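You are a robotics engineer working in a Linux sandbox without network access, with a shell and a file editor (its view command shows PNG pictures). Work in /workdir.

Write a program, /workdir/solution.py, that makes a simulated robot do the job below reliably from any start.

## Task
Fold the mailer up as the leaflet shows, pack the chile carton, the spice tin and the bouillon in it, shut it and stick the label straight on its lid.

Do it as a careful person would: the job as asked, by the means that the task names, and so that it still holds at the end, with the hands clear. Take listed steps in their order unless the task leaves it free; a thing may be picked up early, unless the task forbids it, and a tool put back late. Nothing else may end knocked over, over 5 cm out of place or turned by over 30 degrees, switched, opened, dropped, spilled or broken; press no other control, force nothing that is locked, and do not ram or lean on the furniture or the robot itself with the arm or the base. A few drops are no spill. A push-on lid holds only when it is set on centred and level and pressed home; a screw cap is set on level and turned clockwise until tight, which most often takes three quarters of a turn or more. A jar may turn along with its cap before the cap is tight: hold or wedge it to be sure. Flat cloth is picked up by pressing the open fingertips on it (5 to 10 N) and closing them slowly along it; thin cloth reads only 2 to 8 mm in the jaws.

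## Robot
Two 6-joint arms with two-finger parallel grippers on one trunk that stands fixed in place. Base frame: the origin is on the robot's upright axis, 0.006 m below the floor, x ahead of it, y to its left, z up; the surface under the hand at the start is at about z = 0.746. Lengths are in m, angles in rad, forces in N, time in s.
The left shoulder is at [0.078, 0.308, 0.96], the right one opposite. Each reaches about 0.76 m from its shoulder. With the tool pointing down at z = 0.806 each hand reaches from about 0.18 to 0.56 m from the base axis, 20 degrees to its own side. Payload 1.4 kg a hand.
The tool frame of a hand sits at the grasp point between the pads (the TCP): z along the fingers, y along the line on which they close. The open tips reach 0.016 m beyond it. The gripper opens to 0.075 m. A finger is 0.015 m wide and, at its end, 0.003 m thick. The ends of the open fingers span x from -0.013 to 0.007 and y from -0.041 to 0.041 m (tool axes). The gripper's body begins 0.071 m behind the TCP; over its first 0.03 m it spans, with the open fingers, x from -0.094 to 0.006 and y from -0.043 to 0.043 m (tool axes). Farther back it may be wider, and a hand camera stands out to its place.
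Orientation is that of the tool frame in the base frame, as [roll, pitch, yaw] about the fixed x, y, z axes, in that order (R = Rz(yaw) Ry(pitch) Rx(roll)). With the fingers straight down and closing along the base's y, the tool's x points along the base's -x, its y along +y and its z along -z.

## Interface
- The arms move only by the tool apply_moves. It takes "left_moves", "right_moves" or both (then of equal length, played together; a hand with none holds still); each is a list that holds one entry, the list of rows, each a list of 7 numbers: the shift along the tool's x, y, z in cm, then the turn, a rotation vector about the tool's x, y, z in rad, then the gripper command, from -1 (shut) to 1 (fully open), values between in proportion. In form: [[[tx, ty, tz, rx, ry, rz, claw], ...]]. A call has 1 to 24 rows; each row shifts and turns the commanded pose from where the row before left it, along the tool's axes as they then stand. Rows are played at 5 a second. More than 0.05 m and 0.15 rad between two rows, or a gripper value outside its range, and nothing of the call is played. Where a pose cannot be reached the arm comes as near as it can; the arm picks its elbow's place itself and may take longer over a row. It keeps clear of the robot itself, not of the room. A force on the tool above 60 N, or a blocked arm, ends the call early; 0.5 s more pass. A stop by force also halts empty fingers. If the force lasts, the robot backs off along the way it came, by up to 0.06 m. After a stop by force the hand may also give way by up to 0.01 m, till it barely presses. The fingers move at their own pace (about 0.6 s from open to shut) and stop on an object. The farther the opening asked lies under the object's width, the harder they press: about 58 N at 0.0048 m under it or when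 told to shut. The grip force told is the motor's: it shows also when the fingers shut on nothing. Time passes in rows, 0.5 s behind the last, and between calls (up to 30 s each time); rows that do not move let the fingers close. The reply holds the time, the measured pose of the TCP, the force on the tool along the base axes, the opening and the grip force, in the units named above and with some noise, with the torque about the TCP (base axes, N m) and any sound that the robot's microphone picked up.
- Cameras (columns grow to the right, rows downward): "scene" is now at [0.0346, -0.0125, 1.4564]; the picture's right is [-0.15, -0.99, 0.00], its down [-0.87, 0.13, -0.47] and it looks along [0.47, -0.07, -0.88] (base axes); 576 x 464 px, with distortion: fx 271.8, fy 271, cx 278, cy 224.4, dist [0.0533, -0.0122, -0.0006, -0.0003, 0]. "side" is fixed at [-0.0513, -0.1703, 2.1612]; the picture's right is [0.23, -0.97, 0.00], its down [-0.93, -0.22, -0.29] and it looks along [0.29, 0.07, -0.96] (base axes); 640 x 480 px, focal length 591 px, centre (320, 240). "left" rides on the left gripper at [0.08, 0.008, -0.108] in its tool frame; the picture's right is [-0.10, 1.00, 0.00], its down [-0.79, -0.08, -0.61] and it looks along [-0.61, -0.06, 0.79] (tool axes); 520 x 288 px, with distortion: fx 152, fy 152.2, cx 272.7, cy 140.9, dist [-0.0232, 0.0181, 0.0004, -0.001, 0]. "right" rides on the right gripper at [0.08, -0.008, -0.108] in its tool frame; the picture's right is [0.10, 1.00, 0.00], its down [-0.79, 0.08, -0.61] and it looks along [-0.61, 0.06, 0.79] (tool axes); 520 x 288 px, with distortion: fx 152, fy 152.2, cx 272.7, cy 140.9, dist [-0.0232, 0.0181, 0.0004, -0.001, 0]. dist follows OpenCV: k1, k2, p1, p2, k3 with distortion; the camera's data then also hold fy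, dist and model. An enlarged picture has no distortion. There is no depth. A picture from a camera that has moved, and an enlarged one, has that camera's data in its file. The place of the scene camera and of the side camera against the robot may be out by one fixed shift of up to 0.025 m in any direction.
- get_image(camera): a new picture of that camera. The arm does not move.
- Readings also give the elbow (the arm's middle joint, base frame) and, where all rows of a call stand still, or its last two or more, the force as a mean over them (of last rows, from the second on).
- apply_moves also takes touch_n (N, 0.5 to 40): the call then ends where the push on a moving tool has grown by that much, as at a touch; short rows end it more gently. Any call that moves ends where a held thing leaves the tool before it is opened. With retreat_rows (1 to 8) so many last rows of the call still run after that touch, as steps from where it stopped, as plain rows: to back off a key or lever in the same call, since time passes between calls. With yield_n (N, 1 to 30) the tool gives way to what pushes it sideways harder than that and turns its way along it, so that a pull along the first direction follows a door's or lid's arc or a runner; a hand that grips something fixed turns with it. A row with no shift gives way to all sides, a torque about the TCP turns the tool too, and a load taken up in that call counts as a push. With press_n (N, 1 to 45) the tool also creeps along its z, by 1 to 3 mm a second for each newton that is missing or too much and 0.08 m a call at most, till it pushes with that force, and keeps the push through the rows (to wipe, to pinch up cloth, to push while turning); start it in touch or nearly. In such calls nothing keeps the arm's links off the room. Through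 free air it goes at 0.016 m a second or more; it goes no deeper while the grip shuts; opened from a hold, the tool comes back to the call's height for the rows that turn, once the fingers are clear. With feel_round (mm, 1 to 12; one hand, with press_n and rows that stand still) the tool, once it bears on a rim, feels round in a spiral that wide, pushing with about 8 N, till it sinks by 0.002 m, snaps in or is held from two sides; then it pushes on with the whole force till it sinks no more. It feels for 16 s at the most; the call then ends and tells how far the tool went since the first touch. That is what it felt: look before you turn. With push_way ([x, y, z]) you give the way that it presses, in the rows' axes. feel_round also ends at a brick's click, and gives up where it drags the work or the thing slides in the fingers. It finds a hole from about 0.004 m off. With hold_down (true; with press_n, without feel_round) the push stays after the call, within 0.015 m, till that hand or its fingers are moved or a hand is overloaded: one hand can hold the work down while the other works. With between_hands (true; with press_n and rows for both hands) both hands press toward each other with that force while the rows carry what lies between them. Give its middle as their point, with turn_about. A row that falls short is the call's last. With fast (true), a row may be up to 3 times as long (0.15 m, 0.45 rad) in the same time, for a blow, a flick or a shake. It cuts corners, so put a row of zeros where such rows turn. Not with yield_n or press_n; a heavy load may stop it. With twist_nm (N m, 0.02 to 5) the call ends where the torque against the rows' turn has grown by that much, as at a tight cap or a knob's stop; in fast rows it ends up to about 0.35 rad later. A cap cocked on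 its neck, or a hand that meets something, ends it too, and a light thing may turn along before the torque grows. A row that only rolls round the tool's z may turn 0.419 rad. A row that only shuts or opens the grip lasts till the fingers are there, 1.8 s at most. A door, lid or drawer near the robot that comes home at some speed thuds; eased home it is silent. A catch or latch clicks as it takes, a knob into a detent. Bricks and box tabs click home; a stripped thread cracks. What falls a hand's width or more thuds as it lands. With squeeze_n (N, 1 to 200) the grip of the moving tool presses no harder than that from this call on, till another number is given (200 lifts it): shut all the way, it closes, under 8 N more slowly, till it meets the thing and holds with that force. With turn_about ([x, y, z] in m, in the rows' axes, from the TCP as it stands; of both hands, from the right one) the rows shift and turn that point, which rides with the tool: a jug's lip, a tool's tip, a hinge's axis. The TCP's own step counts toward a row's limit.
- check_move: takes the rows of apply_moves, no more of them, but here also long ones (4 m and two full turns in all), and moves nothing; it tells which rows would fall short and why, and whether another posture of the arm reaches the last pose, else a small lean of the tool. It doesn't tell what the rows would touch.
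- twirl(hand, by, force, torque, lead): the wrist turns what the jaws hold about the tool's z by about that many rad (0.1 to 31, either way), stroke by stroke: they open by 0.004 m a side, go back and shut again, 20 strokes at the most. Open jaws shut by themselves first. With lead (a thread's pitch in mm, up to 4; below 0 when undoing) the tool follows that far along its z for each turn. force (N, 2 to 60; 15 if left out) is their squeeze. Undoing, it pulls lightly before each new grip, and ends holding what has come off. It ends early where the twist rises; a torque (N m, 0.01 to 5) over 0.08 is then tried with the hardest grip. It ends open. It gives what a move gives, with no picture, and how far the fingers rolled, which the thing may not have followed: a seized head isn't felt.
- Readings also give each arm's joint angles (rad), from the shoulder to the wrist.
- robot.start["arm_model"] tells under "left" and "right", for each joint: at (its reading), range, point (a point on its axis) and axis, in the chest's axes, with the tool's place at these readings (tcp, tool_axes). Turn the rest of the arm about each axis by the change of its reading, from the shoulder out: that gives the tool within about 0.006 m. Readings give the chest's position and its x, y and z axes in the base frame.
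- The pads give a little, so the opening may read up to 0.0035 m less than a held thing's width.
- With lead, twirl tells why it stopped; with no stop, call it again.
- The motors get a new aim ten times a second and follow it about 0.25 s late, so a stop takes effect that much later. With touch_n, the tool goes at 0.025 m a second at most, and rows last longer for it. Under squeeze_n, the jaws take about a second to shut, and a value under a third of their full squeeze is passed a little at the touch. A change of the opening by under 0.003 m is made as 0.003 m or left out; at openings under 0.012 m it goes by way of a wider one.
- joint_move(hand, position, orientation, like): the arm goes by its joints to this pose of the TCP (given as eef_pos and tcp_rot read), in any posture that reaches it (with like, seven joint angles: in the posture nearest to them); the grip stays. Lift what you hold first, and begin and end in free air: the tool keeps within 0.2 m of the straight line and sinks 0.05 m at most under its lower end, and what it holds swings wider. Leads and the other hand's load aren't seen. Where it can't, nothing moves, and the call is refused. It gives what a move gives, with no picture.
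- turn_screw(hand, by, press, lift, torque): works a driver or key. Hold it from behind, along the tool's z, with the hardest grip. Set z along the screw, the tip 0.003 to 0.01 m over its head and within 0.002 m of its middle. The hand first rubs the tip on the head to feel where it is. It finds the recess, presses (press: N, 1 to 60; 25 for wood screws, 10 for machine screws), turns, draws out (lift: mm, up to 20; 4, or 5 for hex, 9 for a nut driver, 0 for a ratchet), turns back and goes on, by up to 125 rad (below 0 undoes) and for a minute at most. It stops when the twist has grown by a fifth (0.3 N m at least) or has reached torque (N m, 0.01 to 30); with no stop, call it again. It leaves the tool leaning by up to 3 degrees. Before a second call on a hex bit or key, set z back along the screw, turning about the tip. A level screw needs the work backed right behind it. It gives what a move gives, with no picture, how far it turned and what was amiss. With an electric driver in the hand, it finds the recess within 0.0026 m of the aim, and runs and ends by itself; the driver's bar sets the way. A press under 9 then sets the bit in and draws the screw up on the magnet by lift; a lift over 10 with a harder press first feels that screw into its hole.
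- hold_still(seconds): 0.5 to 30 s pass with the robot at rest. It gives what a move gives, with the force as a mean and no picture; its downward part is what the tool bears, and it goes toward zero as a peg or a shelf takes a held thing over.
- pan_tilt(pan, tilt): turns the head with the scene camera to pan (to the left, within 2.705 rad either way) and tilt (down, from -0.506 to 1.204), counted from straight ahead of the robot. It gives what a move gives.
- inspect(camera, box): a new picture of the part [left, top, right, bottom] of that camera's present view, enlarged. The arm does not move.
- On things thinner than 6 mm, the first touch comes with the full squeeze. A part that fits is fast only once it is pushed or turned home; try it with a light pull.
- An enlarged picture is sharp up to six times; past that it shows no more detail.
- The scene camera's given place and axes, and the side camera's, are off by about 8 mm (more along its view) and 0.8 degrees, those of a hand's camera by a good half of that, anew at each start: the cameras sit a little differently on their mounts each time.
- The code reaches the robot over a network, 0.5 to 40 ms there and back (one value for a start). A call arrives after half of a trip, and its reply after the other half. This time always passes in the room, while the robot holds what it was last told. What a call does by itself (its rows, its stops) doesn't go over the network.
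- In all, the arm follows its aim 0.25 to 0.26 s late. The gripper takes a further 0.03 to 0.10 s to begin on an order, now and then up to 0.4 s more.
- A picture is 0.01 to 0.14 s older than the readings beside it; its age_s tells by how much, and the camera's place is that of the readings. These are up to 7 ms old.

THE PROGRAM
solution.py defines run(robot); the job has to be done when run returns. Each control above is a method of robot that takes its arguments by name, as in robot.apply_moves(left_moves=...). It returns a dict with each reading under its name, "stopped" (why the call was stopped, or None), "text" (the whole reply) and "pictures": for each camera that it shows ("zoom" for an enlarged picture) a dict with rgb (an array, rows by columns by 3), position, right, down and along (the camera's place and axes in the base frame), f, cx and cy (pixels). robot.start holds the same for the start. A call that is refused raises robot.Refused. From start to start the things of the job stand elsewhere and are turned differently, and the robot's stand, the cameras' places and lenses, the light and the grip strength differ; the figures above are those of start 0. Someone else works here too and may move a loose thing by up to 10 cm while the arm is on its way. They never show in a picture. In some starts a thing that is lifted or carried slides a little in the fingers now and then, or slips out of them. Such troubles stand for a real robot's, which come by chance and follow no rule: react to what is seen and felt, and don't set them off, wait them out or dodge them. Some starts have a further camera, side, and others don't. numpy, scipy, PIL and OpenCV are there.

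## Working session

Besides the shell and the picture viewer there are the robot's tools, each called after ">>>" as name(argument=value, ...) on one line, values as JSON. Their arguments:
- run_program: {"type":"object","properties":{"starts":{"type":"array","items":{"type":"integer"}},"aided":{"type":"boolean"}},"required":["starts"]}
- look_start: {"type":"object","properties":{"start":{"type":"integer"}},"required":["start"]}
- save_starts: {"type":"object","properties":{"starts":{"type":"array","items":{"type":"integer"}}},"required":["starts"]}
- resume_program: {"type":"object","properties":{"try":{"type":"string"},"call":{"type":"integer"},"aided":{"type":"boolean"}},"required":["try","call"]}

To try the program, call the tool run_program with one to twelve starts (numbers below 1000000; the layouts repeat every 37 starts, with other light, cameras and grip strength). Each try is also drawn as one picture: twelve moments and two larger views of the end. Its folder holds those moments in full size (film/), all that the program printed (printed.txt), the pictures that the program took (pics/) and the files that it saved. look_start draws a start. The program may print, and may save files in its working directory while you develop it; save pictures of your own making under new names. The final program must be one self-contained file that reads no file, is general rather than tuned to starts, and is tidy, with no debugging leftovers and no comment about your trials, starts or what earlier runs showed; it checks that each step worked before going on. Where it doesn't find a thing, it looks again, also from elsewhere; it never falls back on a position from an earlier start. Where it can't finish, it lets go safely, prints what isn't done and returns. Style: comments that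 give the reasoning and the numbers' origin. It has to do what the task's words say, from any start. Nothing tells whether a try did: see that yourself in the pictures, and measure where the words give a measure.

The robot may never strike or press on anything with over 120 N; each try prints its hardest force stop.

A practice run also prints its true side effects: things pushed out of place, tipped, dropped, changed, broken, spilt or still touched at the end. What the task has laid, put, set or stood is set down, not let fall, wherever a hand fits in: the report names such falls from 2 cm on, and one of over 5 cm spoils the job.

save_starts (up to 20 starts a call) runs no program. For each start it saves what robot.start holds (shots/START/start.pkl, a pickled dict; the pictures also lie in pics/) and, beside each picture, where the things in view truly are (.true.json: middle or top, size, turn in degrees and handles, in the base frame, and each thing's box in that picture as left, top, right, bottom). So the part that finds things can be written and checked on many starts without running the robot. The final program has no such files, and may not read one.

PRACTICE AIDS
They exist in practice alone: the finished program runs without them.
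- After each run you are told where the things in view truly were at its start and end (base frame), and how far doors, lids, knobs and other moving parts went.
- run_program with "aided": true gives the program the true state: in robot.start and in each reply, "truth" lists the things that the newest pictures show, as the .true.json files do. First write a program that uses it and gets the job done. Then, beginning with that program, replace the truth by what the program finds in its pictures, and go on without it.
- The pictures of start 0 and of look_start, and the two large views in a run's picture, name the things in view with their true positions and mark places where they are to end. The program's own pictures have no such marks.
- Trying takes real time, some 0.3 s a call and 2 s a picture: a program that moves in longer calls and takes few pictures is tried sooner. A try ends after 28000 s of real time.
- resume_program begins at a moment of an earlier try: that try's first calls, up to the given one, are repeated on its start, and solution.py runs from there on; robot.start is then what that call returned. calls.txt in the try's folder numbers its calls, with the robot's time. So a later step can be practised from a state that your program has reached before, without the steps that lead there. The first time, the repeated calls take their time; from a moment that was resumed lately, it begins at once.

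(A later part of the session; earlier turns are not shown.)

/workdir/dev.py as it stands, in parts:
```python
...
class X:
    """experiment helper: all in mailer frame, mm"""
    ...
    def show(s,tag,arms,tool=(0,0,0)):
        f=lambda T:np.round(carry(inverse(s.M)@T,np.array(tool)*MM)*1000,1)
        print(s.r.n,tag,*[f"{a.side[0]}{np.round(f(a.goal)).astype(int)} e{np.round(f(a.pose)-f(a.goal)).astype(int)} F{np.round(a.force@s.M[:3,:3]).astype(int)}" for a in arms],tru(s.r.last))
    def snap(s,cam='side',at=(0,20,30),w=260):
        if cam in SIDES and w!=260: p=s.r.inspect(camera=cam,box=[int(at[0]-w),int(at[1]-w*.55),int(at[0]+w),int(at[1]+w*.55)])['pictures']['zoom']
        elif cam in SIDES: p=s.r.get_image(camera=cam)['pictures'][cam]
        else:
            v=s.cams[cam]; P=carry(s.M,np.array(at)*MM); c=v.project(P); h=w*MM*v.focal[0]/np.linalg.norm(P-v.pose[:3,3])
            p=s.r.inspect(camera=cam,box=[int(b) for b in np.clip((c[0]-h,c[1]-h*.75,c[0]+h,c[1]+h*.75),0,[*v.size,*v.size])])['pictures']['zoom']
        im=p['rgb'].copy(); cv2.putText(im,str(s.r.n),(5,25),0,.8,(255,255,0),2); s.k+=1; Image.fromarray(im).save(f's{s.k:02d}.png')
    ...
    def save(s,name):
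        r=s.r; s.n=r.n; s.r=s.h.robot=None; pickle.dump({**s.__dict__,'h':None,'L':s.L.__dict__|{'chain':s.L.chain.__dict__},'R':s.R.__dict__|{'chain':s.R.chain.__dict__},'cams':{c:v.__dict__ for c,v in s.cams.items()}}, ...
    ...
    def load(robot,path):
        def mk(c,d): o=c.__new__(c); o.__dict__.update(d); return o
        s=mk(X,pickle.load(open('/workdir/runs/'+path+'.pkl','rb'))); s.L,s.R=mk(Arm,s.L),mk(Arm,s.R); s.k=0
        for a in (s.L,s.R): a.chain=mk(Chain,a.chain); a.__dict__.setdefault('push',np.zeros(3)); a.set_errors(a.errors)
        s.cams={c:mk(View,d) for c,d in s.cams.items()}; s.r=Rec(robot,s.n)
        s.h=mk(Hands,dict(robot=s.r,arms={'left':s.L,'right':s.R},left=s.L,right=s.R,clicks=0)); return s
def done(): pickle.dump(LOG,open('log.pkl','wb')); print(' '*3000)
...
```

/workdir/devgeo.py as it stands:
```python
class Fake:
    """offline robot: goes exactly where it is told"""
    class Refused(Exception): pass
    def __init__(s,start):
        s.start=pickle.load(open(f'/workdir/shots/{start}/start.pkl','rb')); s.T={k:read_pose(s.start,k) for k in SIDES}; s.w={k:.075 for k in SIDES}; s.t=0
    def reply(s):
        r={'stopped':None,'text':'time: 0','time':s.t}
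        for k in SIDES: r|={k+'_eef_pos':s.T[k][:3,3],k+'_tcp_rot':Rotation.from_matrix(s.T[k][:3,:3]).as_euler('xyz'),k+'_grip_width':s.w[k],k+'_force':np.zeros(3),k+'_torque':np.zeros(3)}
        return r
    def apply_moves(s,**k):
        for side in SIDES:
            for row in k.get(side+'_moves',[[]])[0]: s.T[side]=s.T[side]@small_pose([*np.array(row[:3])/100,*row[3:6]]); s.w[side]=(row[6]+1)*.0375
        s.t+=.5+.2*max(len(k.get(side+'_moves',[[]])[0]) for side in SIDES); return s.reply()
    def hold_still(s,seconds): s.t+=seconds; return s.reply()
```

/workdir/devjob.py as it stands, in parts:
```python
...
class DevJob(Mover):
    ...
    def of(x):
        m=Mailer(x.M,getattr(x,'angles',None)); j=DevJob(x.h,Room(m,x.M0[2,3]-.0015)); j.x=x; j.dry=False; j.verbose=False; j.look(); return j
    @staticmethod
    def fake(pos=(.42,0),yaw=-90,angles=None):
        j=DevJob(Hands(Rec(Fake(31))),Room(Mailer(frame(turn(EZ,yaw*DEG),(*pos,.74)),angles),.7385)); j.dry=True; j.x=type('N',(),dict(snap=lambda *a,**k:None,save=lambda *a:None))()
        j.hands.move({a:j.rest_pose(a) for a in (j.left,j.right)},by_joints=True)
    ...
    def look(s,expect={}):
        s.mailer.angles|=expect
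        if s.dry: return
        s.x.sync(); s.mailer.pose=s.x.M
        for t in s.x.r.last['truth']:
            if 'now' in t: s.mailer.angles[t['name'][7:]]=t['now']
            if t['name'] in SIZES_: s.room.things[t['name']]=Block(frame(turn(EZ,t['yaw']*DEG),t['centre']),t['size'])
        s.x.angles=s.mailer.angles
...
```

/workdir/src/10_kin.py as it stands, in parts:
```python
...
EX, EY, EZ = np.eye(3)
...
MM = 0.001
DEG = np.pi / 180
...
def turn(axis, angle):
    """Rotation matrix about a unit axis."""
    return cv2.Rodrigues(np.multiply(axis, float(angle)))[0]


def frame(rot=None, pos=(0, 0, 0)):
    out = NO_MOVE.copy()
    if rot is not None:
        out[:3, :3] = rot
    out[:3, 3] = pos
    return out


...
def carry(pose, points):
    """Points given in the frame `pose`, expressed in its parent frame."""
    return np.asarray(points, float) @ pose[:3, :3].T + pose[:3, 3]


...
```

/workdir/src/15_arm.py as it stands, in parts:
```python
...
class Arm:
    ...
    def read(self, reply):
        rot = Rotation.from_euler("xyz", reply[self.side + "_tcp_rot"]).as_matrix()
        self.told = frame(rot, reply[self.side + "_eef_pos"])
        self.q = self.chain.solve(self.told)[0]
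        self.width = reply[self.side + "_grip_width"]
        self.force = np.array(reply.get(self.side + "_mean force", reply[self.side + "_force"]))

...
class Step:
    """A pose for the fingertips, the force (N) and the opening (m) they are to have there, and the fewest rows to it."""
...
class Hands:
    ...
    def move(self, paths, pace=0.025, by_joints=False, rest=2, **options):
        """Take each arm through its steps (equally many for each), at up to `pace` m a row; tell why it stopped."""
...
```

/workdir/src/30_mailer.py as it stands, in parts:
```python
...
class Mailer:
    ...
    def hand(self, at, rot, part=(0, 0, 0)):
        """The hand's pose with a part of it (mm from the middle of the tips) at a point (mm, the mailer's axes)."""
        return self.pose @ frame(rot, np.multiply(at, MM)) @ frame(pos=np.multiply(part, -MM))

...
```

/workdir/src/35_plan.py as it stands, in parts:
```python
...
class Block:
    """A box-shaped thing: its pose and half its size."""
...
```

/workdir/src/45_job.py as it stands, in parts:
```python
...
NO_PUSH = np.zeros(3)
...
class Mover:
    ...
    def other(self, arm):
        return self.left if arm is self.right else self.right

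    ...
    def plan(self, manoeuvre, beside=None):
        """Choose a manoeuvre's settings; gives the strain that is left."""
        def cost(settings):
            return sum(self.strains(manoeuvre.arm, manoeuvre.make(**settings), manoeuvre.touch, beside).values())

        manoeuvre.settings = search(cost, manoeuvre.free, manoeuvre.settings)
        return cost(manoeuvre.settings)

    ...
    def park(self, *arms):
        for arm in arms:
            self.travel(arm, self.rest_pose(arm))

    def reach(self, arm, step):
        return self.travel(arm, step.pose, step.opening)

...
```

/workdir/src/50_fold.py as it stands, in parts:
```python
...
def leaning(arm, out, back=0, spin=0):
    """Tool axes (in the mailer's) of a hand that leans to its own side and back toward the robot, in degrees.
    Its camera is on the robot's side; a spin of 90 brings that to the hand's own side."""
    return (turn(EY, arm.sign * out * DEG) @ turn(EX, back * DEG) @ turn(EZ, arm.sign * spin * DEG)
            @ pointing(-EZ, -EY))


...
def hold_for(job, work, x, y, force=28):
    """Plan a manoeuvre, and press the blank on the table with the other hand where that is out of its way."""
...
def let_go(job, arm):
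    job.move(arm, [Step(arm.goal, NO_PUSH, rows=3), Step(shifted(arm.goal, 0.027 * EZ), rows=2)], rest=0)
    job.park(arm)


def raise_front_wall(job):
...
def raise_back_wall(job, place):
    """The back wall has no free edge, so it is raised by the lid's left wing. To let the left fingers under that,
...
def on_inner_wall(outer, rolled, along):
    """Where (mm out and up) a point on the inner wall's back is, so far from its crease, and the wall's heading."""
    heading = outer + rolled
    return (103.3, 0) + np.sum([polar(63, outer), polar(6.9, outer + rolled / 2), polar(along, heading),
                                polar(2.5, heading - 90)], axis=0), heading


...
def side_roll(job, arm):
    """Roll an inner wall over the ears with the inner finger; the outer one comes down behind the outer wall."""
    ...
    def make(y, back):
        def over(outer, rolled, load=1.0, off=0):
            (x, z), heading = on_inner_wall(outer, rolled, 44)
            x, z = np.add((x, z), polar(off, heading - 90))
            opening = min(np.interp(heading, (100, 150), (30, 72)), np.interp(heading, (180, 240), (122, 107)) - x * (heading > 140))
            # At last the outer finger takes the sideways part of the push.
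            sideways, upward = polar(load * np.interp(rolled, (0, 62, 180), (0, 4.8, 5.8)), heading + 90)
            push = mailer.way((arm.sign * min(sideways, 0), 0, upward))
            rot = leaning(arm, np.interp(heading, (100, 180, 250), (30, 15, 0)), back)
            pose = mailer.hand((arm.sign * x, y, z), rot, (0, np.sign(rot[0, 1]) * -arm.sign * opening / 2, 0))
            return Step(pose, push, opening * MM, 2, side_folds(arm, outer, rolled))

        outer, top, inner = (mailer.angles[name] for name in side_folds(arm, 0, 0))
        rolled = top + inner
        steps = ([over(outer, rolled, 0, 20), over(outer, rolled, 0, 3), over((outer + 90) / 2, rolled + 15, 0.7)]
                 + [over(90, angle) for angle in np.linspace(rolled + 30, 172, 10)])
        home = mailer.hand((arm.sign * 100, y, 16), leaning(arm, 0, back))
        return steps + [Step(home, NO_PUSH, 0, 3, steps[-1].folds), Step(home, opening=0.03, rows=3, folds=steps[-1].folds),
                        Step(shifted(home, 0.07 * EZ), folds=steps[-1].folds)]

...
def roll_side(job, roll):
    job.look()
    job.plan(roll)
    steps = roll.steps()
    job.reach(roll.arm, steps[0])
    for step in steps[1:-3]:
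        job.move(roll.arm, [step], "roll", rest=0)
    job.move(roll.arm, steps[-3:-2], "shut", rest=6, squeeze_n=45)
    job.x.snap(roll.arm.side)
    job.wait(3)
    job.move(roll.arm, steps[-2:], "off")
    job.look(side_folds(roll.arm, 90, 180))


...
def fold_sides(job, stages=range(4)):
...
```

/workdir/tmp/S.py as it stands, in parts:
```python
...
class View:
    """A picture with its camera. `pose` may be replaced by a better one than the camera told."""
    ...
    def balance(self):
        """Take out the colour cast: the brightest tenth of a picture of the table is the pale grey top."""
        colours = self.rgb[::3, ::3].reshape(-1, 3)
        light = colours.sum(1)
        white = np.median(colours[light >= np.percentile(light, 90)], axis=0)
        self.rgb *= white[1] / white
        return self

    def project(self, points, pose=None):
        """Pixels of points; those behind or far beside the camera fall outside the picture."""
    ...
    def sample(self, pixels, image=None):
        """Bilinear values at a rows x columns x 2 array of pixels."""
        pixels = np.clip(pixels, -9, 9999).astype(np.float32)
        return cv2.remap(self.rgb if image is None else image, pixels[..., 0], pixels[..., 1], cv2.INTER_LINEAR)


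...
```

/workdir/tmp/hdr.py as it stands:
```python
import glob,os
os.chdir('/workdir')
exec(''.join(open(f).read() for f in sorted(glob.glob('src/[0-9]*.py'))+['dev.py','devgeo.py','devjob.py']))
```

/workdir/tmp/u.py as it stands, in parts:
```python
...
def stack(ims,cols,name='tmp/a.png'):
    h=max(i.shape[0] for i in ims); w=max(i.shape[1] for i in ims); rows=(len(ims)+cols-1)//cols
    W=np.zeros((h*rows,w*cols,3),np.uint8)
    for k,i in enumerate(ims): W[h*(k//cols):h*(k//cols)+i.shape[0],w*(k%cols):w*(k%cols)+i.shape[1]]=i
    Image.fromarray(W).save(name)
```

View /workdir/tmp/a.png

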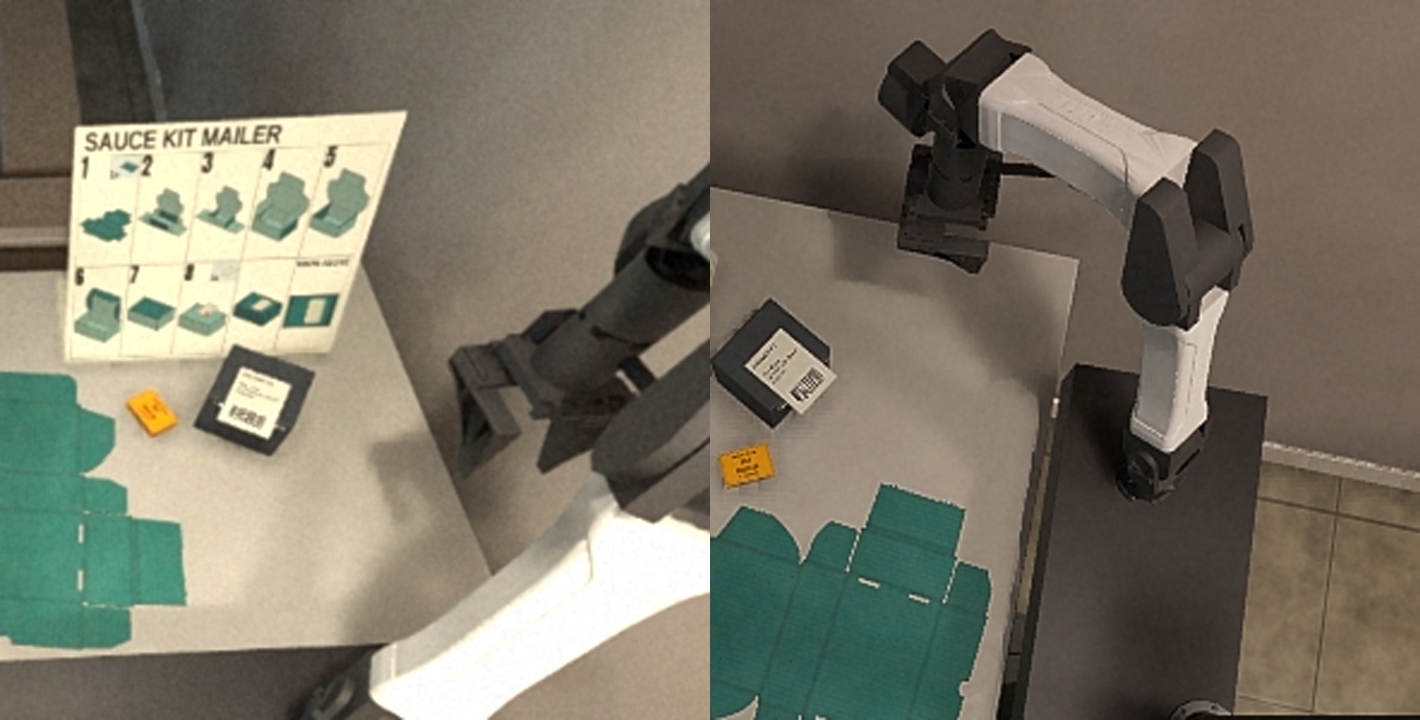

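```bash
cd /workdir && cat > tmp/t.py <<'E'
exec(open('/workdir/tmp/hdr.py').read())
import json
s=pickle.load(open(f'shots/6/start.pkl','rb')); v=View(s['pictures']['scene']); z=[t for t in json.load(open('shots/6/pics/000_scene.true.json'))['things'] if t['name']=='mailer'][0]['centre'][2]-.0015
px=np.array([(76,126),(407,111),(330,360),(65,361)])/2.4+(280,0)-.5
def P(p): return frame(turn(EZ,p[2])@turn(EX,np.pi/2-p[3]),(p[0],p[1],z))
f=least_squares(lambda p:(v.project(carry(P(p),[(-p[4]/2,p[5],0),(p[4]/2,p[5],0),(p[4]/2,0,0),(-p[4]/2,0,0)]))-px).ravel(),[.7,-.3,-1.57,.3,.42,.3]); print(f.x,f.fun)
U,V=np.meshgrid(np.arange(-240,240,.5),np.arange(340,-20,-.5)); im=v.balance().sample(v.project(carry(P(f.x),np.stack([U,V,0*U],-1)*MM)))
teal=(im[...,1]-im[...,0])/(im[...,1]+im[...,0]+8)
n,l,st,c=cv2.connectedComponentsWithStats((teal>.07).astype(np.uint8)); print([(round(a/2-240),round(340-b/2),int(s[4]/4)) for (a,b),s in zip(c,st) if 1500<s[4]<1e5])
s=pickle.load(open(f'shots/31/start.pkl','rb'))
Image.fromarray(np.hstack([np.clip(im[::2,::2],0,255).astype(np.uint8),s['pictures']['side']['rgb'][:360]])).save('tmp/a.png')
E
python3 tmp/t.py
```

```text
[ 0.6769 -0.3448 -1.583   0.567   0.4235  0.3064] [ 0.486  -0.9569 -0.0729  0.9517  0.1011 -1.1629 -0.6018  1.1818]
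[(161, 204, 2463), (80, 202, 2650), (-79, 199, 943), (2, 200, 840), (-159, 191, 1579), (-158, 72, 3137), (79, 74, 1625), (-81, 75, 1741), (141, 70, 1270), (186, 71, 664), (0, 60, 1263)]
```

View /workdir/tmp/a.png

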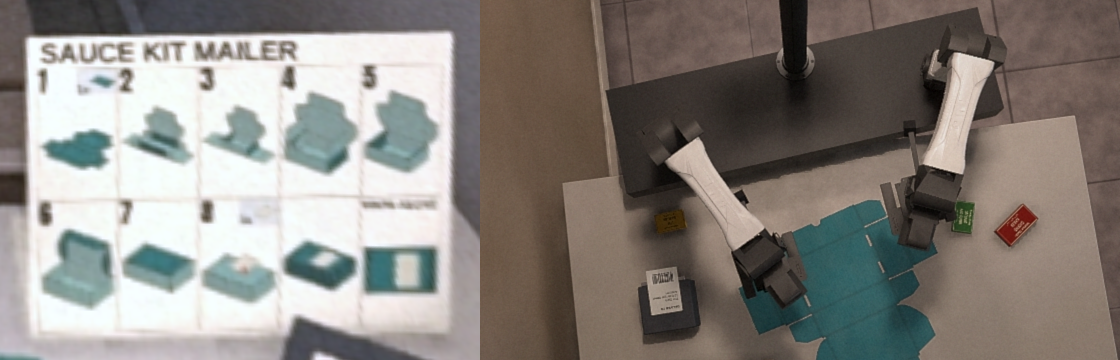

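```bash
cd /workdir && cat > src/22_find.py <<'E'
# ---------------------------------------------------- finding things, roughly

def tealness(rgb):
    return (rgb[..., 1] - rgb[..., 0]) / (rgb[..., 1] + rgb[..., 0] + 8)


def on_table(x, y, yaw, z):
    return frame(turn(EZ, yaw), (x, y, z))


def best_place(view, marks, z, middle, spans, steps):
    """Try a thing at a grid of places (x, y, turn) on the table, then ever finer around the best.

    A mark is (points on the thing, a picture that is 1 where such points may lie). Gives the pose and its score, 0 to 1."""
    def scores(xs, ys, yaw):
        shifts = np.stack(np.meshgrid(xs, ys, z, indexing="ij"), -1).reshape(-1, 1, 3)
        shares = [view.sample(view.project(shifts + points @ turn(EZ, yaw).T), image).mean(1) for points, image in marks]
        return np.prod(shares, axis=0).reshape(len(xs), len(ys))

    for _ in range(3):
        grid = [at + np.arange(-span, span + step / 2, step) for at, span, step in zip(middle, spans, steps)]
        table = np.stack([scores(*grid[:2], yaw) for yaw in grid[2]], -1)
        middle = [values[i] for values, i in zip(grid, np.unravel_index(table.argmax(), table.shape))]
        spans, steps = np.multiply(steps, 1.5), np.divide(steps, 4)
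    return on_table(*middle, z), table.max()


def soft(mask):
    return cv2.GaussianBlur(mask.astype(np.float32), None, 1)


# The leaflet is an A3 board that leans back by 30 degrees, with two rows of five teal drawings.
LEAFLET_FACE = frame(turn(EX, 60 * DEG))
LEAFLET_SIZE = (0.42, 0.3, 0.006)


def find_leaflet(view, table):
    """The pose of the leaflet's foot, and how well it fits."""
    def on_face(us, vs):
        return carry(LEAFLET_FACE, np.array([(u, v, 0) for u in us for v in vs]) * MM)

    columns = np.arange(-160, 161, 80)
    drawings = on_face([*(columns - 14), *(columns + 14)], (55, 75, 182, 202))
    paper = on_face(range(-200, 201, 40), (14, 148, 255))
    teal, light = tealness(view.rgb), view.rgb[..., 0]
    marks = [(drawings, soft((teal > 0.06) & (view.rgb[..., 2] > view.rgb[..., 0]))),
             (paper, soft((teal < 0.05) & (light > 0.55 * np.percentile(light, 90))))]
    return best_place(view, marks, table, (0.7, -0.3, -90 * DEG), (0.3, 0.5, 45 * DEG), (0.015, 0.015, 5 * DEG))


E
cat > tmp/t.py <<'E'
exec(open('/workdir/tmp/hdr.py').read())
import json
ims=[]
for n in range(37):
    s=pickle.load(open(f'shots/{n}/start.pkl','rb')); best=(None,-1)
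    for c in ('scene','side'):
        if c in s['pictures']:
            v=View(s['pictures'][c]).balance(); t=time.time(); T,sc=find_leaflet(v,.74)
            if sc>best[1]: best=(T,sc,c)
    T,sc,c=best; print(f"{n}:{c[:2]}({T[0,3]*100:.0f},{T[1,3]*100:.0f},{np.arctan2(T[1,0],T[0,0])/DEG:.0f}) {sc:.2f}",end=' | ')
print(time.time()-t)
E
python3 tmp/t.py
```

```text
0:si(63,-41,-106) 0.73 | 1:si(73,-35,-88) 0.72 | 2:si(57,-36,-73) 0.66 | 3:si(53,-53,-101) 0.64 | 4:si(60,-57,-100) 0.72 | 5:si(63,-44,-92) 0.76 | 6:si(66,-36,-91) 0.74 | 7:si(58,-45,-89) 0.63 | 8:si(67,-22,-86) 0.78 | 9:si(60,-45,-101) 0.50 | 10:si(59,-42,-106) 0.71 | 11:si(90,-29,-64) 0.75 | 12:si(67,-15,-88) 0.75 | 13:si(64,-52,-97) 0.75 | 14:si(52,-39,-111) 0.47 | 15:si(61,-33,-86) 0.49 | 16:si(77,-25,-77) 0.81 | 17:si(60,-42,-106) 0.75 | 18:si(76,-32,-71) 0.62 | 19:si(61,-36,-106) 0.76 | 20:si(75,-26,-81) 0.75 | 21:si(60,-61,-109) 0.76 | 22:si(69,-27,-68) 0.72 | 23:si(58,-53,-94) 0.72 | 24:si(65,-42,-93) 0.71 | 25:si(77,-15,-74) 0.80 | 26:si(56,-41,-103) 0.43 | 27:si(73,-33,-85) 0.77 | 28:si(63,-31,-73) 0.49 | 29:sc(65,-30,-89) 0.79 | 30:si(65,-44,-99) 0.70 | 31:si(56,-40,-97) 0.73 | 32:si(56,-45,-104) 0.69 | 33:si(63,-9,-83) 0.75 | 34:si(57,-35,-97) 0.80 | 35:si(62,-50,-101) 0.77 | 36:si(69,-31,-78) 0.75 | 0.4166224002838135
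```

```bash
cd /workdir && python3 - <<'E'
p='devjob.py'; s=open(p).read()
s=s.replace("j.verbose=False; j.look(); return j","""j.verbose=False; j.look()
        st=pickle.load(open('/workdir/shots/%d/start.pkl'%(int(os.getcwd().split('start')[-1].split('_')[0])%37),'rb'))
        j.leaflet(find_leaflet(View(st['pictures'].get('side') or st['pictures']['scene']).balance(),j.room.table)[0]); return j
    def leaflet(s,T): s.room.things['leaflet']=Block(T@LEAFLET_FACE@frame(pos=(0,.15,-.04)),(.43,.31,.1))""")
open(p,'w').write(s)
E
cat > exp/f7.py <<'E'
def run(robot):
    x=X.load(robot,'012_start31/cal'); j=DevJob.of(x); A=j.mailer.angles
    raise_front_wall(j); x.save('front')
    if A['front wall']>70:
        raise_back_wall(j,frame(turn(EZ,-86*DEG),(.385,0.04,x.M0[2,3]))); x.save('back')
        for k,chk in enumerate(('back wall','right back ear','left back ear','right inner wall')):
            if A[chk]<70: break
            fold_sides(j,[k])
    done()
E
./mk exp/f7.py
```

```text
(no output)
```

>>> resume_program(try="012_start31", call=76, aided=true)

```text
start 31: the program ran to its end; ended at 531 s after 125 calls; force stops 0; side effects: none; picture: runs/040_start31/film.png
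truly, at the start (base frame, m): mailer middle [0.431, -0.006, 0.738], turned -78.0 degrees; chile carton middle [0.421, 0.431, 0.745], turned -58.0 degrees; mailer inside top [0.435, -0.005, 0.739], turned -78.0 degrees; spice tin middle [0.374, 0.313, 0.745], turned -20.0 degrees; bouillon middle [0.228, -0.37, 0.744], turned -90.0 degrees; label middle [0.389, -0.405, 0.811], turned -94.0 degrees; mailer right front ear middle [0.362, -0.152, 0.738], turned to -0.0 degrees (shut 90.0, open 0.0); mailer right outer wall middle [0.458, -0.138, 0.738], turned to 0.0 degrees (shut 90.0, open 0.0); mailer right wall top middle [0.465, -0.172, 0.738], turned to 0.0 degrees (shut 90.0, open 0.0); mailer right inner wall middle [0.472, -0.206, 0.738], turned to 0.0 degrees (shut 90.0, open 0.0); mailer front wall middle [0.335, -0.025, 0.738], turned to 0.0 degrees (shut 90.0, open 0.0); mailer left front ear middle [0.31, 0.102, 0.738], turned to -0.0 degrees (shut 90.0, open 0.0); mailer left wall top middle [0.397, 0.161, 0.738], turned to 0.0 degrees (shut 90.0, open 0.0); mailer left inner wall middle [0.39, 0.194, 0.738], turned to 0.0 degrees (shut 90.0, open 0.0); mailer left outer wall middle [0.404, 0.126, 0.738], turned to 0.0 degrees (shut 90.0, open 0.0); mailer right back ear middle [0.552, -0.114, 0.738], turned to 0.0 degrees (shut 90.0, open 0.0)
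truly, at the end (base frame, m): mailer middle [0.383, 0.023, 0.738], turned -88.0 degrees; chile carton middle [0.421, 0.431, 0.745], turned -58.0 degrees; mailer inside top [0.387, 0.023, 0.739], turned -88.0 degrees; spice tin middle [0.374, 0.313, 0.745], turned -20.0 degrees; bouillon middle [0.228, -0.37, 0.744], turned -90.0 degrees; label middle [0.389, -0.405, 0.811], turned -94.0 degrees; mailer left inner wall middle [0.378, 0.193, 0.813], turned to 1.3 degrees (shut 90.0, open 0.0); label feeder middle [0.422, -0.408, 0.774], turned -94.0 degrees; mailer left wall top middle [0.379, 0.171, 0.787], turned to 1.3 degrees (shut 90.0, open 0.0); mailer left lid wing middle [0.451, 0.14, 0.867], turned to 10.3 degrees (shut 90.0, open 0.0); mailer left outer wall middle [0.38, 0.147, 0.761], turned to 47.6 degrees (shut 90.0, open 0.0); mailer left front ear middle [0.342, 0.119, 0.77], turned to 93.9 degrees (shut 90.0, open 0.0); mailer left back ear middle [0.419, 0.124, 0.77], turned to 89.3 degrees (shut 90.0, open 0.0); mailer right wall top middle [0.388, -0.12, 0.79], turned to 54.8 degrees (shut 90.0, open 0.0); mailer right inner wall middle [0.387, -0.094, 0.81], turned to 41.5 degrees (shut 90.0, open 0.0); mailer right lid wing middle [0.462, -0.091, 0.867], turned to 0.8 degrees (shut 90.0, open 0.0)
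truly, parts that move: mailer right front ear turns from 90 (shut) to 0 (open) degrees: -0 at the start, -20.8 to 165 on the way, 89.4 at the end; mailer right outer wall turns from 90 (shut) to 0 (open) degrees: 0 at the start, 0 to 90.6 on the way, 50 at the end; mailer right wall top turns from 90 (shut) to 0 (open) degrees: 0 at the start, 0 to 98.6 on the way, 54.8 at the end; mailer right inner wall turns from 90 (shut) to 0 (open) degrees: 0 at the start, 0 to 74.7 on the way, 41.5 at the end; mailer front wall turns from 90 (shut) to 0 (open) degrees: 0 at the start, 0 to 143.9 on the way, 86.2 at the end; mailer left front ear turns from 90 (shut) to 0 (open) degrees: -0 at the start, -20.8 to 163.5 on the way, 93.9 at the end; mailer left wall top turns from 90 (shut) to 0 (open) degrees: 0 at the start, 0 to 14.7 on the way, 1.3 at the end; mailer left inner wall turns from 90 (shut) to 0 (open) degrees: 0 at the start, 0 to 12.5 on the way, 1.3 at the end
```

```bash
cd /workdir && W=130 ./last 3 | grep -v ' land \| lift \| under \| in ' | head -80
```

```text
runs/040_start31
79 hold l[ 0 10 3] e[ -8 -10 -16] F[ 4 2 27] M[431, -6, 738]/-78/0 
84 first r[ 82 -105 32] e[ 0 -3 -5] F[ 0 -6 -5] F21
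86 over r[82 -9 33] e[-1 0 4] F[ 1 -8 10] F142 Lfe-14 Rfe-14
88 off r[ 82 -78 49] e[ 0 -3 -2] F[-1 2 -1] F80 Lfe-8.5 Rfe-8.5
CHECKPOINT front 91
93 at r[ 30 -74 39] e[-1 -2 -3] F[-1 0 1] 
95 tipped r[ -15 -116 71] e[ 2 -1 -3] F[-1 3 -1] M[385, 22, 772]/-87/10 F77 Ro2.7 Rt1.6 Ri1.3
101 down r[ -26 -122 84] e[3 2 1] F[ 0 0 -1] M[386, 22, 747]/-89/6 F84 B1.5 Lw3.5
104 hold r[0 0 3] e[ 9 -2 -13] F[ 1 0 20] M[387, 21, 738]/-90/0 B8.4 lid3.6 Lw12 Ro0.8
106 up l[-70 106 133] e[-1 -6 -3] F[-2 4 -3] M[388, 21, 738]/-90/0 B76 lid8.6
107 down l[-75 180 80] e[ 2 -1 0] F[ 0 -2 2] B45 lid2.8 Lw14
 plan l raise_back_wall ahead=0.45 down=0.57 | reach:8 B:2 (2s)
112 hold r[138 -9 3] e[ 7 -10 -8] F[ 5 -3 34] M[383, 22, 742]/-88/2 B40 Ro2.2
 plan l raise_back_wall ahead=-3 down=0.59 | reach:8 B:2 (2s)
114 over l[-70 11 40] e[ 2 -14 4] F[-1 1 7] M[383, 22, 738]/-88/0 lid12 Lbe-17 Lw11 Rbe-17 Ro-0.0
118 off l[-170 102 127] e[ 2 -1 -1] F[ 2 -3 2] Lbe-9.5 Rbe-9.5
CHECKPOINT back 121
124 hold l[ 0 -10 3] e[-5 -7 -6] F[ 0 0 23] B86 lid1.4
127 ear r[ 55 -44 24] e[ 0 -8 -5] F[1 1 2] F81 Rfe165
129 off r[118 -21 82] e[-1 1 -1] F[-1 0 -1] Rfe95
133 ear r[55 43 23] e[ 0 3 -2] F[ 1 -1 2] B78 Rbe156
135 off r[118 20 80] e[ 0 1 -2] F[ 0 0 -1] Rbe89
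CHECKPOINT side0 139
142 hold r[51 7 3] e[ 7 -9 -6] F[ 2 -5 27] 
144 ear l[-55 -45 25] e[ 0 -6 -3] F[ 0 3 -2] F78 Lfe164
146 off l[-118 -22 84] e[1 1 0] F[ 1 -1 -1] Lfe94
149 ear l[-55 46 26] e[-3 3 -2] F[-1 0 2] B76 Lbe156
151 off l[-118 24 86] e[ 1 1 -1] F[ 1 0 -1] Lbe89
153 nudge l[-74 -71 54] e[-1 -1 -5] F[-1 -5 1] F88
154 off l[-74 -96 80] e[1 2 0] F[ 0 0 -2] 
156 nudge l[-72 21 226] e[-1 5 0] F[0 4 1] B92 lid13 tuck1.8
157 off l[-72 146 252] e[1 0 2] F[ 0 -4 -1] B87 lid1.5
163 up l[-65 -10 112] e[-1 0 -2] F[-4 -2 1] B85 Lo90 Lt15 Li12
165 off l[-157 -10 150] e[2 3 4] F[ 1 0 -1] M[383, 23, 738]/-88/0 lid-0.0 Lt1.3 Li1.3
CHECKPOINT side1 169
172 hold l[ 18 -14 3] e[-5 -8 -8] F[-1 0 22] F86 Lo48
178 up r[ 65 0 114] e[ 1 -1 -5] F[ 4 -3 1] Rbe93 Ro91 Rt17 Ri13
180 off r[157 0 152] e[-2 5 3] F[ 0 0 -1] Rbe89 Ro48 Rt5.0 Ri1.4
182 roll r[193 -5 77] e[ 0 1 -2] F[ 0 0 -1] Ro50
183 roll r[142 -5 102] e[-3 -1 -2] F[ 0 0 -2] Ro78
184 roll r[101 -5 95] e[-3 -3 -5] F[ 3 -1 1] Rbe94 Ro91 Rt30 Ri14
185 roll r[93 -5 88] e[-2 -3 -6] F[ 3 -3 2] Rt44
186 roll r[89 -5 78] e[-2 -3 -8] F[ 2 -2 2] Rt61
187 roll r[87 -5 68] e[-1 -3 -9] F[ 1 -2 2] Rbe90 Rt77 Ri12
188 roll r[86 -5 57] e[ 2 -2 -10] F[ 2 -1 1] Rt93
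189 roll r[86 -5 47] e[ 4 -3 -8] F[ 2 -2 4] Rt95 Ri24
190 roll r[86 -5 38] e[-2 -2 -7] F[ 1 -2 3] Rfe92 Rt98 Ri30
191 roll r[88 -5 31] e[-3 -2 -4] F[ 1 -2 4] Ri41
192 roll r[92 -5 25] e[-1 -2 -2] F[ 2 -4 3] Ri57
193 roll r[97 -5 20] e[-4 -1 2] F[ 0 -1 10] Rt95 Ri65
194 shut r[100 -5 16] e[-6 -1 6] F[ 0 -3 13] Rt91 Ri71
197 off r[100 -5 86] e[-4 2 0] F[ 0 0 -1] Rfe89 Ro57 Rt58 Ri43
CHECKPOINT side2 201
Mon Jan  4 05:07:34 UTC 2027
```

```bash
cd /workdir && ls runs/040_start31/s0*.png | wc -l; python3 -c "
from PIL import Image
import glob
f=sorted(glob.glob('runs/040_start31/s0*.png'))
a=Image.open(f[-2]); a=a.crop((160,60,400,260)).resize((720,600),Image.BICUBIC); b=Image.open(f[-1]); b=b.resize((b.width*600//b.height,600))
o=Image.new('RGB',(720+b.width,600)); o.paste(a,(0,0)); o.paste(b,(720,0)); o.resize((o.width*3//4,450)).save('tmp/a.png')"
```

```text
7
```

View /workdir/tmp/a.png

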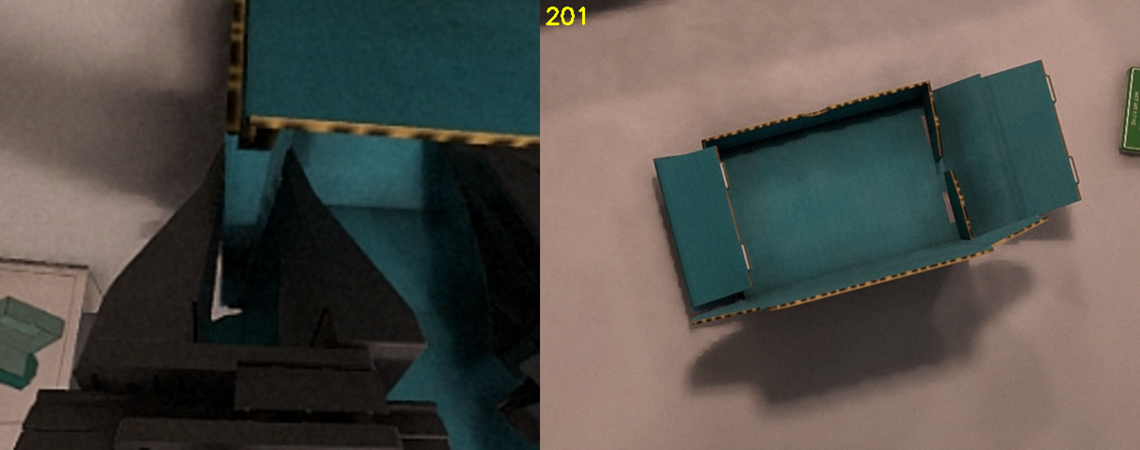

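```bash
cd /workdir && python3 - <<'E'
p='src/50_fold.py'; s=open(p).read()
s=s.replace("on_inner_wall(outer, rolled, 44)","on_inner_wall(outer, rolled, 46)")
s=s.replace("np.interp(rolled, (0, 62, 180), (0, 4.8, 5.8))","np.interp(rolled, (0, 40, 180), (0, 3, 4))")
s=s.replace("np.interp(heading, (100, 180, 250), (30, 15, 0))","np.interp(heading, (100, 180, 240), (30, 15, 0))")
s=s.replace("np.linspace(rolled + 30, 172, 10)","np.linspace(rolled + 30, 156, 8)")
s=s.replace("(arm.sign * 100, y, 16)","(arm.sign * 100, y, 24)").replace("Step(home, NO_PUSH, 0, 3, steps[-1].folds), Step(home, opening=0.03","Step(home, 7 * EZ, 0, 3, steps[-1].folds), Step(home, NO_PUSH, opening=0.03")
s=s.replace("squeeze_n=45","squeeze_n=60")
open(p,'w').write(s)
p='dev.py'; s=open(p).read()
s=s.replace('''F{np.round(a.force@s.M[:3,:3]).astype(int)}"''','''F{np.round(a.force@s.M[:3,:3]).astype(int)}"+(f" w{a.width*1000:.1f}/{s.r.last[a.side+'_grip_force']:.0f}" if a.width>.001 and s.r.last[a.side+'_grip_force']>1.5 else '')''')
open(p,'w').write(s)
E
cat > exp/f8.py <<'E'
def run(robot):
    x=X.load(robot,'040_start31/side1'); j=DevJob.of(x); A=j.mailer.angles
    fold_sides(j,[2])
    if A['right inner wall']>70: fold_sides(j,[3])
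    done()
E
./mk exp/f8.py
```

```text
(no output)
```

>>> resume_program(try="040_start31", call=169, aided=true)

```text
start 31: the program ran to its end; ended at 527 s after 30 calls; force stops 0; side effects: none; picture: runs/041_start31/film.png
truly, at the start (base frame, m): mailer middle [0.431, -0.006, 0.738], turned -78.0 degrees; chile carton middle [0.421, 0.431, 0.745], turned -58.0 degrees; mailer inside top [0.435, -0.005, 0.739], turned -78.0 degrees; spice tin middle [0.374, 0.313, 0.745], turned -20.0 degrees; bouillon middle [0.228, -0.37, 0.744], turned -90.0 degrees; label middle [0.389, -0.405, 0.811], turned -94.0 degrees; mailer right front ear middle [0.362, -0.152, 0.738], turned to -0.0 degrees (shut 90.0, open 0.0); mailer right outer wall middle [0.458, -0.138, 0.738], turned to 0.0 degrees (shut 90.0, open 0.0); mailer right wall top middle [0.465, -0.172, 0.738], turned to 0.0 degrees (shut 90.0, open 0.0); mailer right inner wall middle [0.472, -0.206, 0.738], turned to 0.0 degrees (shut 90.0, open 0.0); mailer front wall middle [0.335, -0.025, 0.738], turned to 0.0 degrees (shut 90.0, open 0.0); mailer left front ear middle [0.31, 0.102, 0.738], turned to -0.0 degrees (shut 90.0, open 0.0); mailer left wall top middle [0.397, 0.161, 0.738], turned to 0.0 degrees (shut 90.0, open 0.0); mailer left inner wall middle [0.39, 0.194, 0.738], turned to 0.0 degrees (shut 90.0, open 0.0); mailer left outer wall middle [0.404, 0.126, 0.738], turned to 0.0 degrees (shut 90.0, open 0.0); mailer right back ear middle [0.552, -0.114, 0.738], turned to 0.0 degrees (shut 90.0, open 0.0)
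truly, at the end (base frame, m): mailer middle [0.383, 0.023, 0.738], turned -88.0 degrees; chile carton middle [0.421, 0.431, 0.745], turned -58.0 degrees; mailer inside top [0.387, 0.023, 0.739], turned -88.0 degrees; spice tin middle [0.374, 0.313, 0.745], turned -20.0 degrees; bouillon middle [0.228, -0.37, 0.744], turned -90.0 degrees; label middle [0.389, -0.405, 0.811], turned -94.0 degrees; mailer left inner wall middle [0.378, 0.193, 0.813], turned to 1.3 degrees (shut 90.0, open 0.0); label feeder middle [0.422, -0.408, 0.774], turned -94.0 degrees; mailer left wall top middle [0.379, 0.171, 0.787], turned to 1.3 degrees (shut 90.0, open 0.0); mailer left lid wing middle [0.452, 0.14, 0.867], turned to 10.3 degrees (shut 90.0, open 0.0); mailer left outer wall middle [0.38, 0.147, 0.761], turned to 47.6 degrees (shut 90.0, open 0.0); mailer left front ear middle [0.342, 0.119, 0.77], turned to 93.9 degrees (shut 90.0, open 0.0); mailer left back ear middle [0.419, 0.124, 0.77], turned to 89.3 degrees (shut 90.0, open 0.0); mailer right wall top middle [0.388, -0.119, 0.791], turned to 53.6 degrees (shut 90.0, open 0.0); mailer right inner wall middle [0.387, -0.091, 0.809], turned to 46.5 degrees (shut 90.0, open 0.0); mailer right lid wing middle [0.463, -0.091, 0.867], turned to 0.8 degrees (shut 90.0, open 0.0)
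truly, parts that move: mailer right front ear turns from 90 (shut) to 0 (open) degrees: -0 at the start, -20.8 to 165 on the way, 89.3 at the end; mailer right outer wall turns from 90 (shut) to 0 (open) degrees: 0 at the start, 0 to 90.6 on the way, 51.6 at the end; mailer right wall top turns from 90 (shut) to 0 (open) degrees: 0 at the start, 0 to 98.3 on the way, 53.6 at the end; mailer right inner wall turns from 90 (shut) to 0 (open) degrees: 0 at the start, 0 to 84.1 on the way, 46.5 at the end; mailer front wall turns from 90 (shut) to 0 (open) degrees: 0 at the start, 0 to 143.9 on the way, 86.1 at the end; mailer left front ear turns from 90 (shut) to 0 (open) degrees: -0 at the start, -20.8 to 163.5 on the way, 93.9 at the end; mailer left wall top turns from 90 (shut) to 0 (open) degrees: 0 at the start, 0 to 14.7 on the way, 1.3 at the end; mailer left inner wall turns from 90 (shut) to 0 (open) degrees: 0 at the start, 0 to 12.5 on the way, 1.3 at the end
```

```bash
cd /workdir && W=130 ./last 4 | grep -v ' land \| lift \| under \| in ' | head -80
```

```text
runs/041_start31
172 hold l[ 9 -12 3] e[-3 -7 -6] F[ 0 0 22] M[383, 23, 738]/-88/0 F86 B85 Lfe94 Lbe89 Lo48 Lt1.3 Rfe95 Rbe89
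178 up r[ 65 0 114] e[ 1 -1 -4] F[ 4 -3 1] Rbe93 Ro91 Rt16 Ri13
180 off r[157 0 152] e[-1 3 5] F[-1 0 -1] Rbe89 Ro48 Rt4.5 Ri1.4
182 roll r[195 -5 78] e[ 0 1 -3] F[ 0 -1 -1] Ro50
183 roll r[143 -5 104] e[-4 -2 -5] F[ 0 0 -1] Ro78
184 roll r[100 -5 97] e[-2 -2 -6] F[ 3 -3 1] Rbe94 Ro91 Rt29 Ri14
185 roll r[91 -5 88] e[-1 -2 -6] F[ 3 -2 2] Rt46
186 roll r[88 -5 76] e[-1 -2 -6] F[ 2 -2 1] Rt62
187 roll r[86 -5 63] e[ 0 -2 -7] F[ 1 -3 3] Rt80 Ri12
188 roll r[85 -5 52] e[ 2 -2 -6] F[ 1 -3 3] Rbe90 Rt95 Ri14
189 roll r[85 -5 41] e[-1 -1 -4] F[ 1 -2 3] Rfe94 Rt97 Ri25
190 roll r[87 -5 31] e[-4 0 -2] F[ 1 -3 4] Ri38
191 roll r[91 -5 23] e[-2 0 0] F[ 2 -2 4] Rfe92 Rt98 Ri54
192 shut r[100 -5 24] e[-6 1 0] F[ 0 1 -5] w19.7/49 Rt85 Ri80
195 off r[100 -5 94] e[-4 0 0] F[ 0 0 -1] Rfe89 Ro52 Rt54 Ri46
CHECKPOINT side2 199
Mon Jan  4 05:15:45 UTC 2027
```

```bash
cd /workdir && cat > exp/f8.py <<'E'
def run(robot):
    x=X.load(robot,'041_start31/side2'); j=DevJob.of(x); A=j.mailer.angles; m=j.mailer
    for arm in (j.left,j.right):
        roll=side_roll(j,arm); hold_for(j,roll,(0,-60,60),(0,-35,35),26); j.look(); j.plan(roll); st=roll.steps()
        j.reach(arm,st[0]); j.move(arm,st[1:-3],'roll'); back=roll.settings['back']; c=j.hands.clicks
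        def at(z,out=0,xx=96): return m.hand((arm.sign*xx,-5,z),leaning(arm,out,back))
        for z,U,out in ((10,6,0),(10,13,0),(10,13,-8),(10,0,-8),(10,13,5),(10,-8,0))[arm is j.right:]:
            if arm.claw>-1: j.move(arm,[Step(at(z,0,90),NO_PUSH,.034,4)],'low')
            j.move(arm,[Step(at(z,out),U*EZ,0,3)],f'shut {z} {U} {out}',rest=8,squeeze_n=200)
            if j.hands.clicks>c: break
        x.snap(arm.side)
        j.move(arm,[Step(at(10,0,100),NO_PUSH,.03,3),Step(at(90,0,100))],'off'); j.look(); j.park(arm); let_go(j,j.other(arm))
    x.save('sides'); x.snap(w=150)
    done()
E
./mk exp/f8.py
```

```text
(no output)
```

>>> resume_program(try="041_start31", call=199, aided=true)

```text
start 31: the program ran to its end; ended at 621 s after 34 calls; force stops 0; side effects: none; picture: runs/042_start31/film.png
truly, at the start (base frame, m): mailer middle [0.431, -0.006, 0.738], turned -78.0 degrees; chile carton middle [0.421, 0.431, 0.745], turned -58.0 degrees; mailer inside top [0.435, -0.005, 0.739], turned -78.0 degrees; spice tin middle [0.374, 0.313, 0.745], turned -20.0 degrees; bouillon middle [0.228, -0.37, 0.744], turned -90.0 degrees; label middle [0.389, -0.405, 0.811], turned -94.0 degrees; mailer right front ear middle [0.362, -0.152, 0.738], turned to -0.0 degrees (shut 90.0, open 0.0); mailer right outer wall middle [0.458, -0.138, 0.738], turned to 0.0 degrees (shut 90.0, open 0.0); mailer right wall top middle [0.465, -0.172, 0.738], turned to 0.0 degrees (shut 90.0, open 0.0); mailer right inner wall middle [0.472, -0.206, 0.738], turned to 0.0 degrees (shut 90.0, open 0.0); mailer front wall middle [0.335, -0.025, 0.738], turned to 0.0 degrees (shut 90.0, open 0.0); mailer left front ear middle [0.31, 0.102, 0.738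], turned to -0.0 degrees (shut 90.0, open 0.0); mailer left wall top middle [0.397, 0.161, 0.738], turned to 0.0 degrees (shut 90.0, open 0.0); mailer left inner wall middle [0.39, 0.194, 0.738], turned to 0.0 degrees (shut 90.0, open 0.0); mailer left outer wall middle [0.404, 0.126, 0.738], turned to 0.0 degrees (shut 90.0, open 0.0); mailer right back ear middle [0.552, -0.114, 0.738], turned to 0.0 degrees (shut 90.0, open 0.0)
truly, at the end (base frame, m): mailer middle [0.385, 0.023, 0.738], turned -88.0 degrees; chile carton middle [0.421, 0.431, 0.745], turned -58.0 degrees; mailer inside top [0.389, 0.023, 0.739], turned -88.0 degrees; spice tin middle [0.374, 0.313, 0.745], turned -20.0 degrees; bouillon middle [0.228, -0.37, 0.744], turned -90.0 degrees; label middle [0.389, -0.405, 0.811], turned -94.0 degrees; label feeder middle [0.422, -0.408, 0.774], turned -94.0 degrees; mailer left lid wing middle [0.453, 0.14, 0.867], turned to 10.3 degrees (shut 90.0, open 0.0); mailer left wall top middle [0.382, 0.123, 0.802], turned to 69.5 degrees (shut 90.0, open 0.0); mailer left front ear middle [0.344, 0.122, 0.769], turned to 89.6 degrees (shut 90.0, open 0.0); mailer left outer wall middle [0.382, 0.126, 0.77], turned to 89.8 degrees (shut 90.0, open 0.0); mailer left inner wall middle [0.382, 0.119, 0.772], turned to 108.7 degrees (shut 90.0, open 0.0); mailer left back ear middle [0.42, 0.124, 0.77], turned to 89.6 degrees (shut 90.0, open 0.0); mailer right wall top middle [0.389, -0.123, 0.788], turned to 53.5 degrees (shut 90.0, open 0.0); mailer right inner wall middle [0.388, -0.096, 0.808], turned to 46.4 degrees (shut 90.0, open 0.0); mailer right lid wing middle [0.463, -0.091, 0.867], turned to 0.8 degrees (shut 90.0, open 0.0)
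truly, parts that move: mailer right front ear turns from 90 (shut) to 0 (open) degrees: -0 at the start, -0 to 145.8 on the way, 95 at the end; mailer right outer wall turns from 90 (shut) to 0 (open) degrees: 0 at the start, 0 to 90.6 on the way, 47.1 at the end; mailer right wall top turns from 90 (shut) to 0 (open) degrees: 0 at the start, 0 to 98.3 on the way, 53.5 at the end; mailer right inner wall turns from 90 (shut) to 0 (open) degrees: 0 at the start, 0 to 84.1 on the way, 46.4 at the end; mailer front wall turns from 90 (shut) to 0 (open) degrees: 0 at the start, 0 to 89 on the way, 88.6 at the end; mailer left front ear turns from 90 (shut) to 0 (open) degrees: -0 at the start, -0 to 93.9 on the way, 89.6 at the end; mailer left wall top turns from 90 (shut) to 0 (open) degrees: 0 at the start, 0 to 98.6 on the way, 69.5 at the end; mailer left inner wall turns from 90 (shut) to 0 (open) degrees: 0 at the start, 0 to 112.6 on the way, 108.7 at the end
```

```bash
cd /workdir && W=130 ./last 3 | grep -v ' land \| lift \| under \| in ' | head -80
```

```text
runs/042_start31
202 hold r[-13 -19 3] e[ 9 -9 -9] F[ 4 -3 31] M[383, 23, 738]/-88/0 F86 B86 Lfe94 Lbe89 Lo48 Lt1.3 Rfe89 Rbe89 Ro52 Ri46
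204 roll l[-91 -9 23] e[ 2 -1 1] F[-1 -2 4] F88 Lfe92 Lo90 Lt99 Li52 Lw10
205 low l[-90 -5 10] e[2 1 2] F[-1 -2 3] Li56
206 shut 10 6 0 l[-96 -5 10] e[3 1 3] F[-1 1 -3] w20.9/51 F86 Lt80 Li86
207 shut 10 13 0 l[-96 -5 10] e[2 2 4] F[-2 0 -8] w19.4/53 M[384, 23, 738]/-88/0 Lt77 Li91
208 shut 10 13 -8 l[-96 -5 10] e[2 2 7] F[-13 -4 -6] w19.1/50 M[384, 22, 739]/-88/0 Lbe92 Lt75 Li95
209 shut 10 0 -8 l[-96 -5 10] e[1 1 3] F[-13 -5 6] w18.3/48 M[384, 22, 738]/-88/0 Lt73 Li98
210 shut 10 13 5 l[-96 -5 10] e[-3 4 6] F[ 4 3 -6] w9.0/47 Lfe90 Lbe90 Lt67 Li113
211 shut 10 -8 0 l[-96 -5 10] e[-3 0 2] F[-3 -2 12] w8.4/43 Lt70 Li110
213 off l[-100 -5 90] e[1 1 0] F[ 0 0 -1] 
219 hold l[ 12 -19 3] e[ -7 -9 -12] F[ 1 1 26] 
221 roll r[91 -5 23] e[ 0 -2 38] F[ 3 -8 30] w31.9/3 F88 B88 Rfe144 Rbe142 Ro63 Rt54 Ri64
222 low r[90 -5 10] e[ 2 -1 51] F[ 6 -11 35] Rfe146 Rbe144
223 shut 10 13 0 r[96 -5 10] e[-13 5 55] F[ 2 -8 17] Rfe141 Rbe139
224 shut 10 13 -8 r[96 -5 10] e[-13 6 56] F[ 2 -10 18] M[384, 23, 738]/-88/0 
225 shut 10 0 -8 r[96 -5 10] e[-12 5 51] F[ 1 -9 29] Rt50 Ri68
226 shut 10 13 5 r[96 -5 10] e[-15 6 55] F[ 3 -8 18] 
227 shut 10 -8 0 r[96 -5 10] e[-12 4 49] F[ 5 -11 38] M[385, 23, 738]/-88/0 Li109 Rfe145 Rbe144 Ro65 Rt48 Ri70
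229 off r[100 -5 90] e[-5 -2 -5] F[ 0 0 -1] Rfe95 Rbe89 Ro47 Rt54 Ri46
CHECKPOINT sides 232
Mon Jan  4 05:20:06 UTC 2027
```

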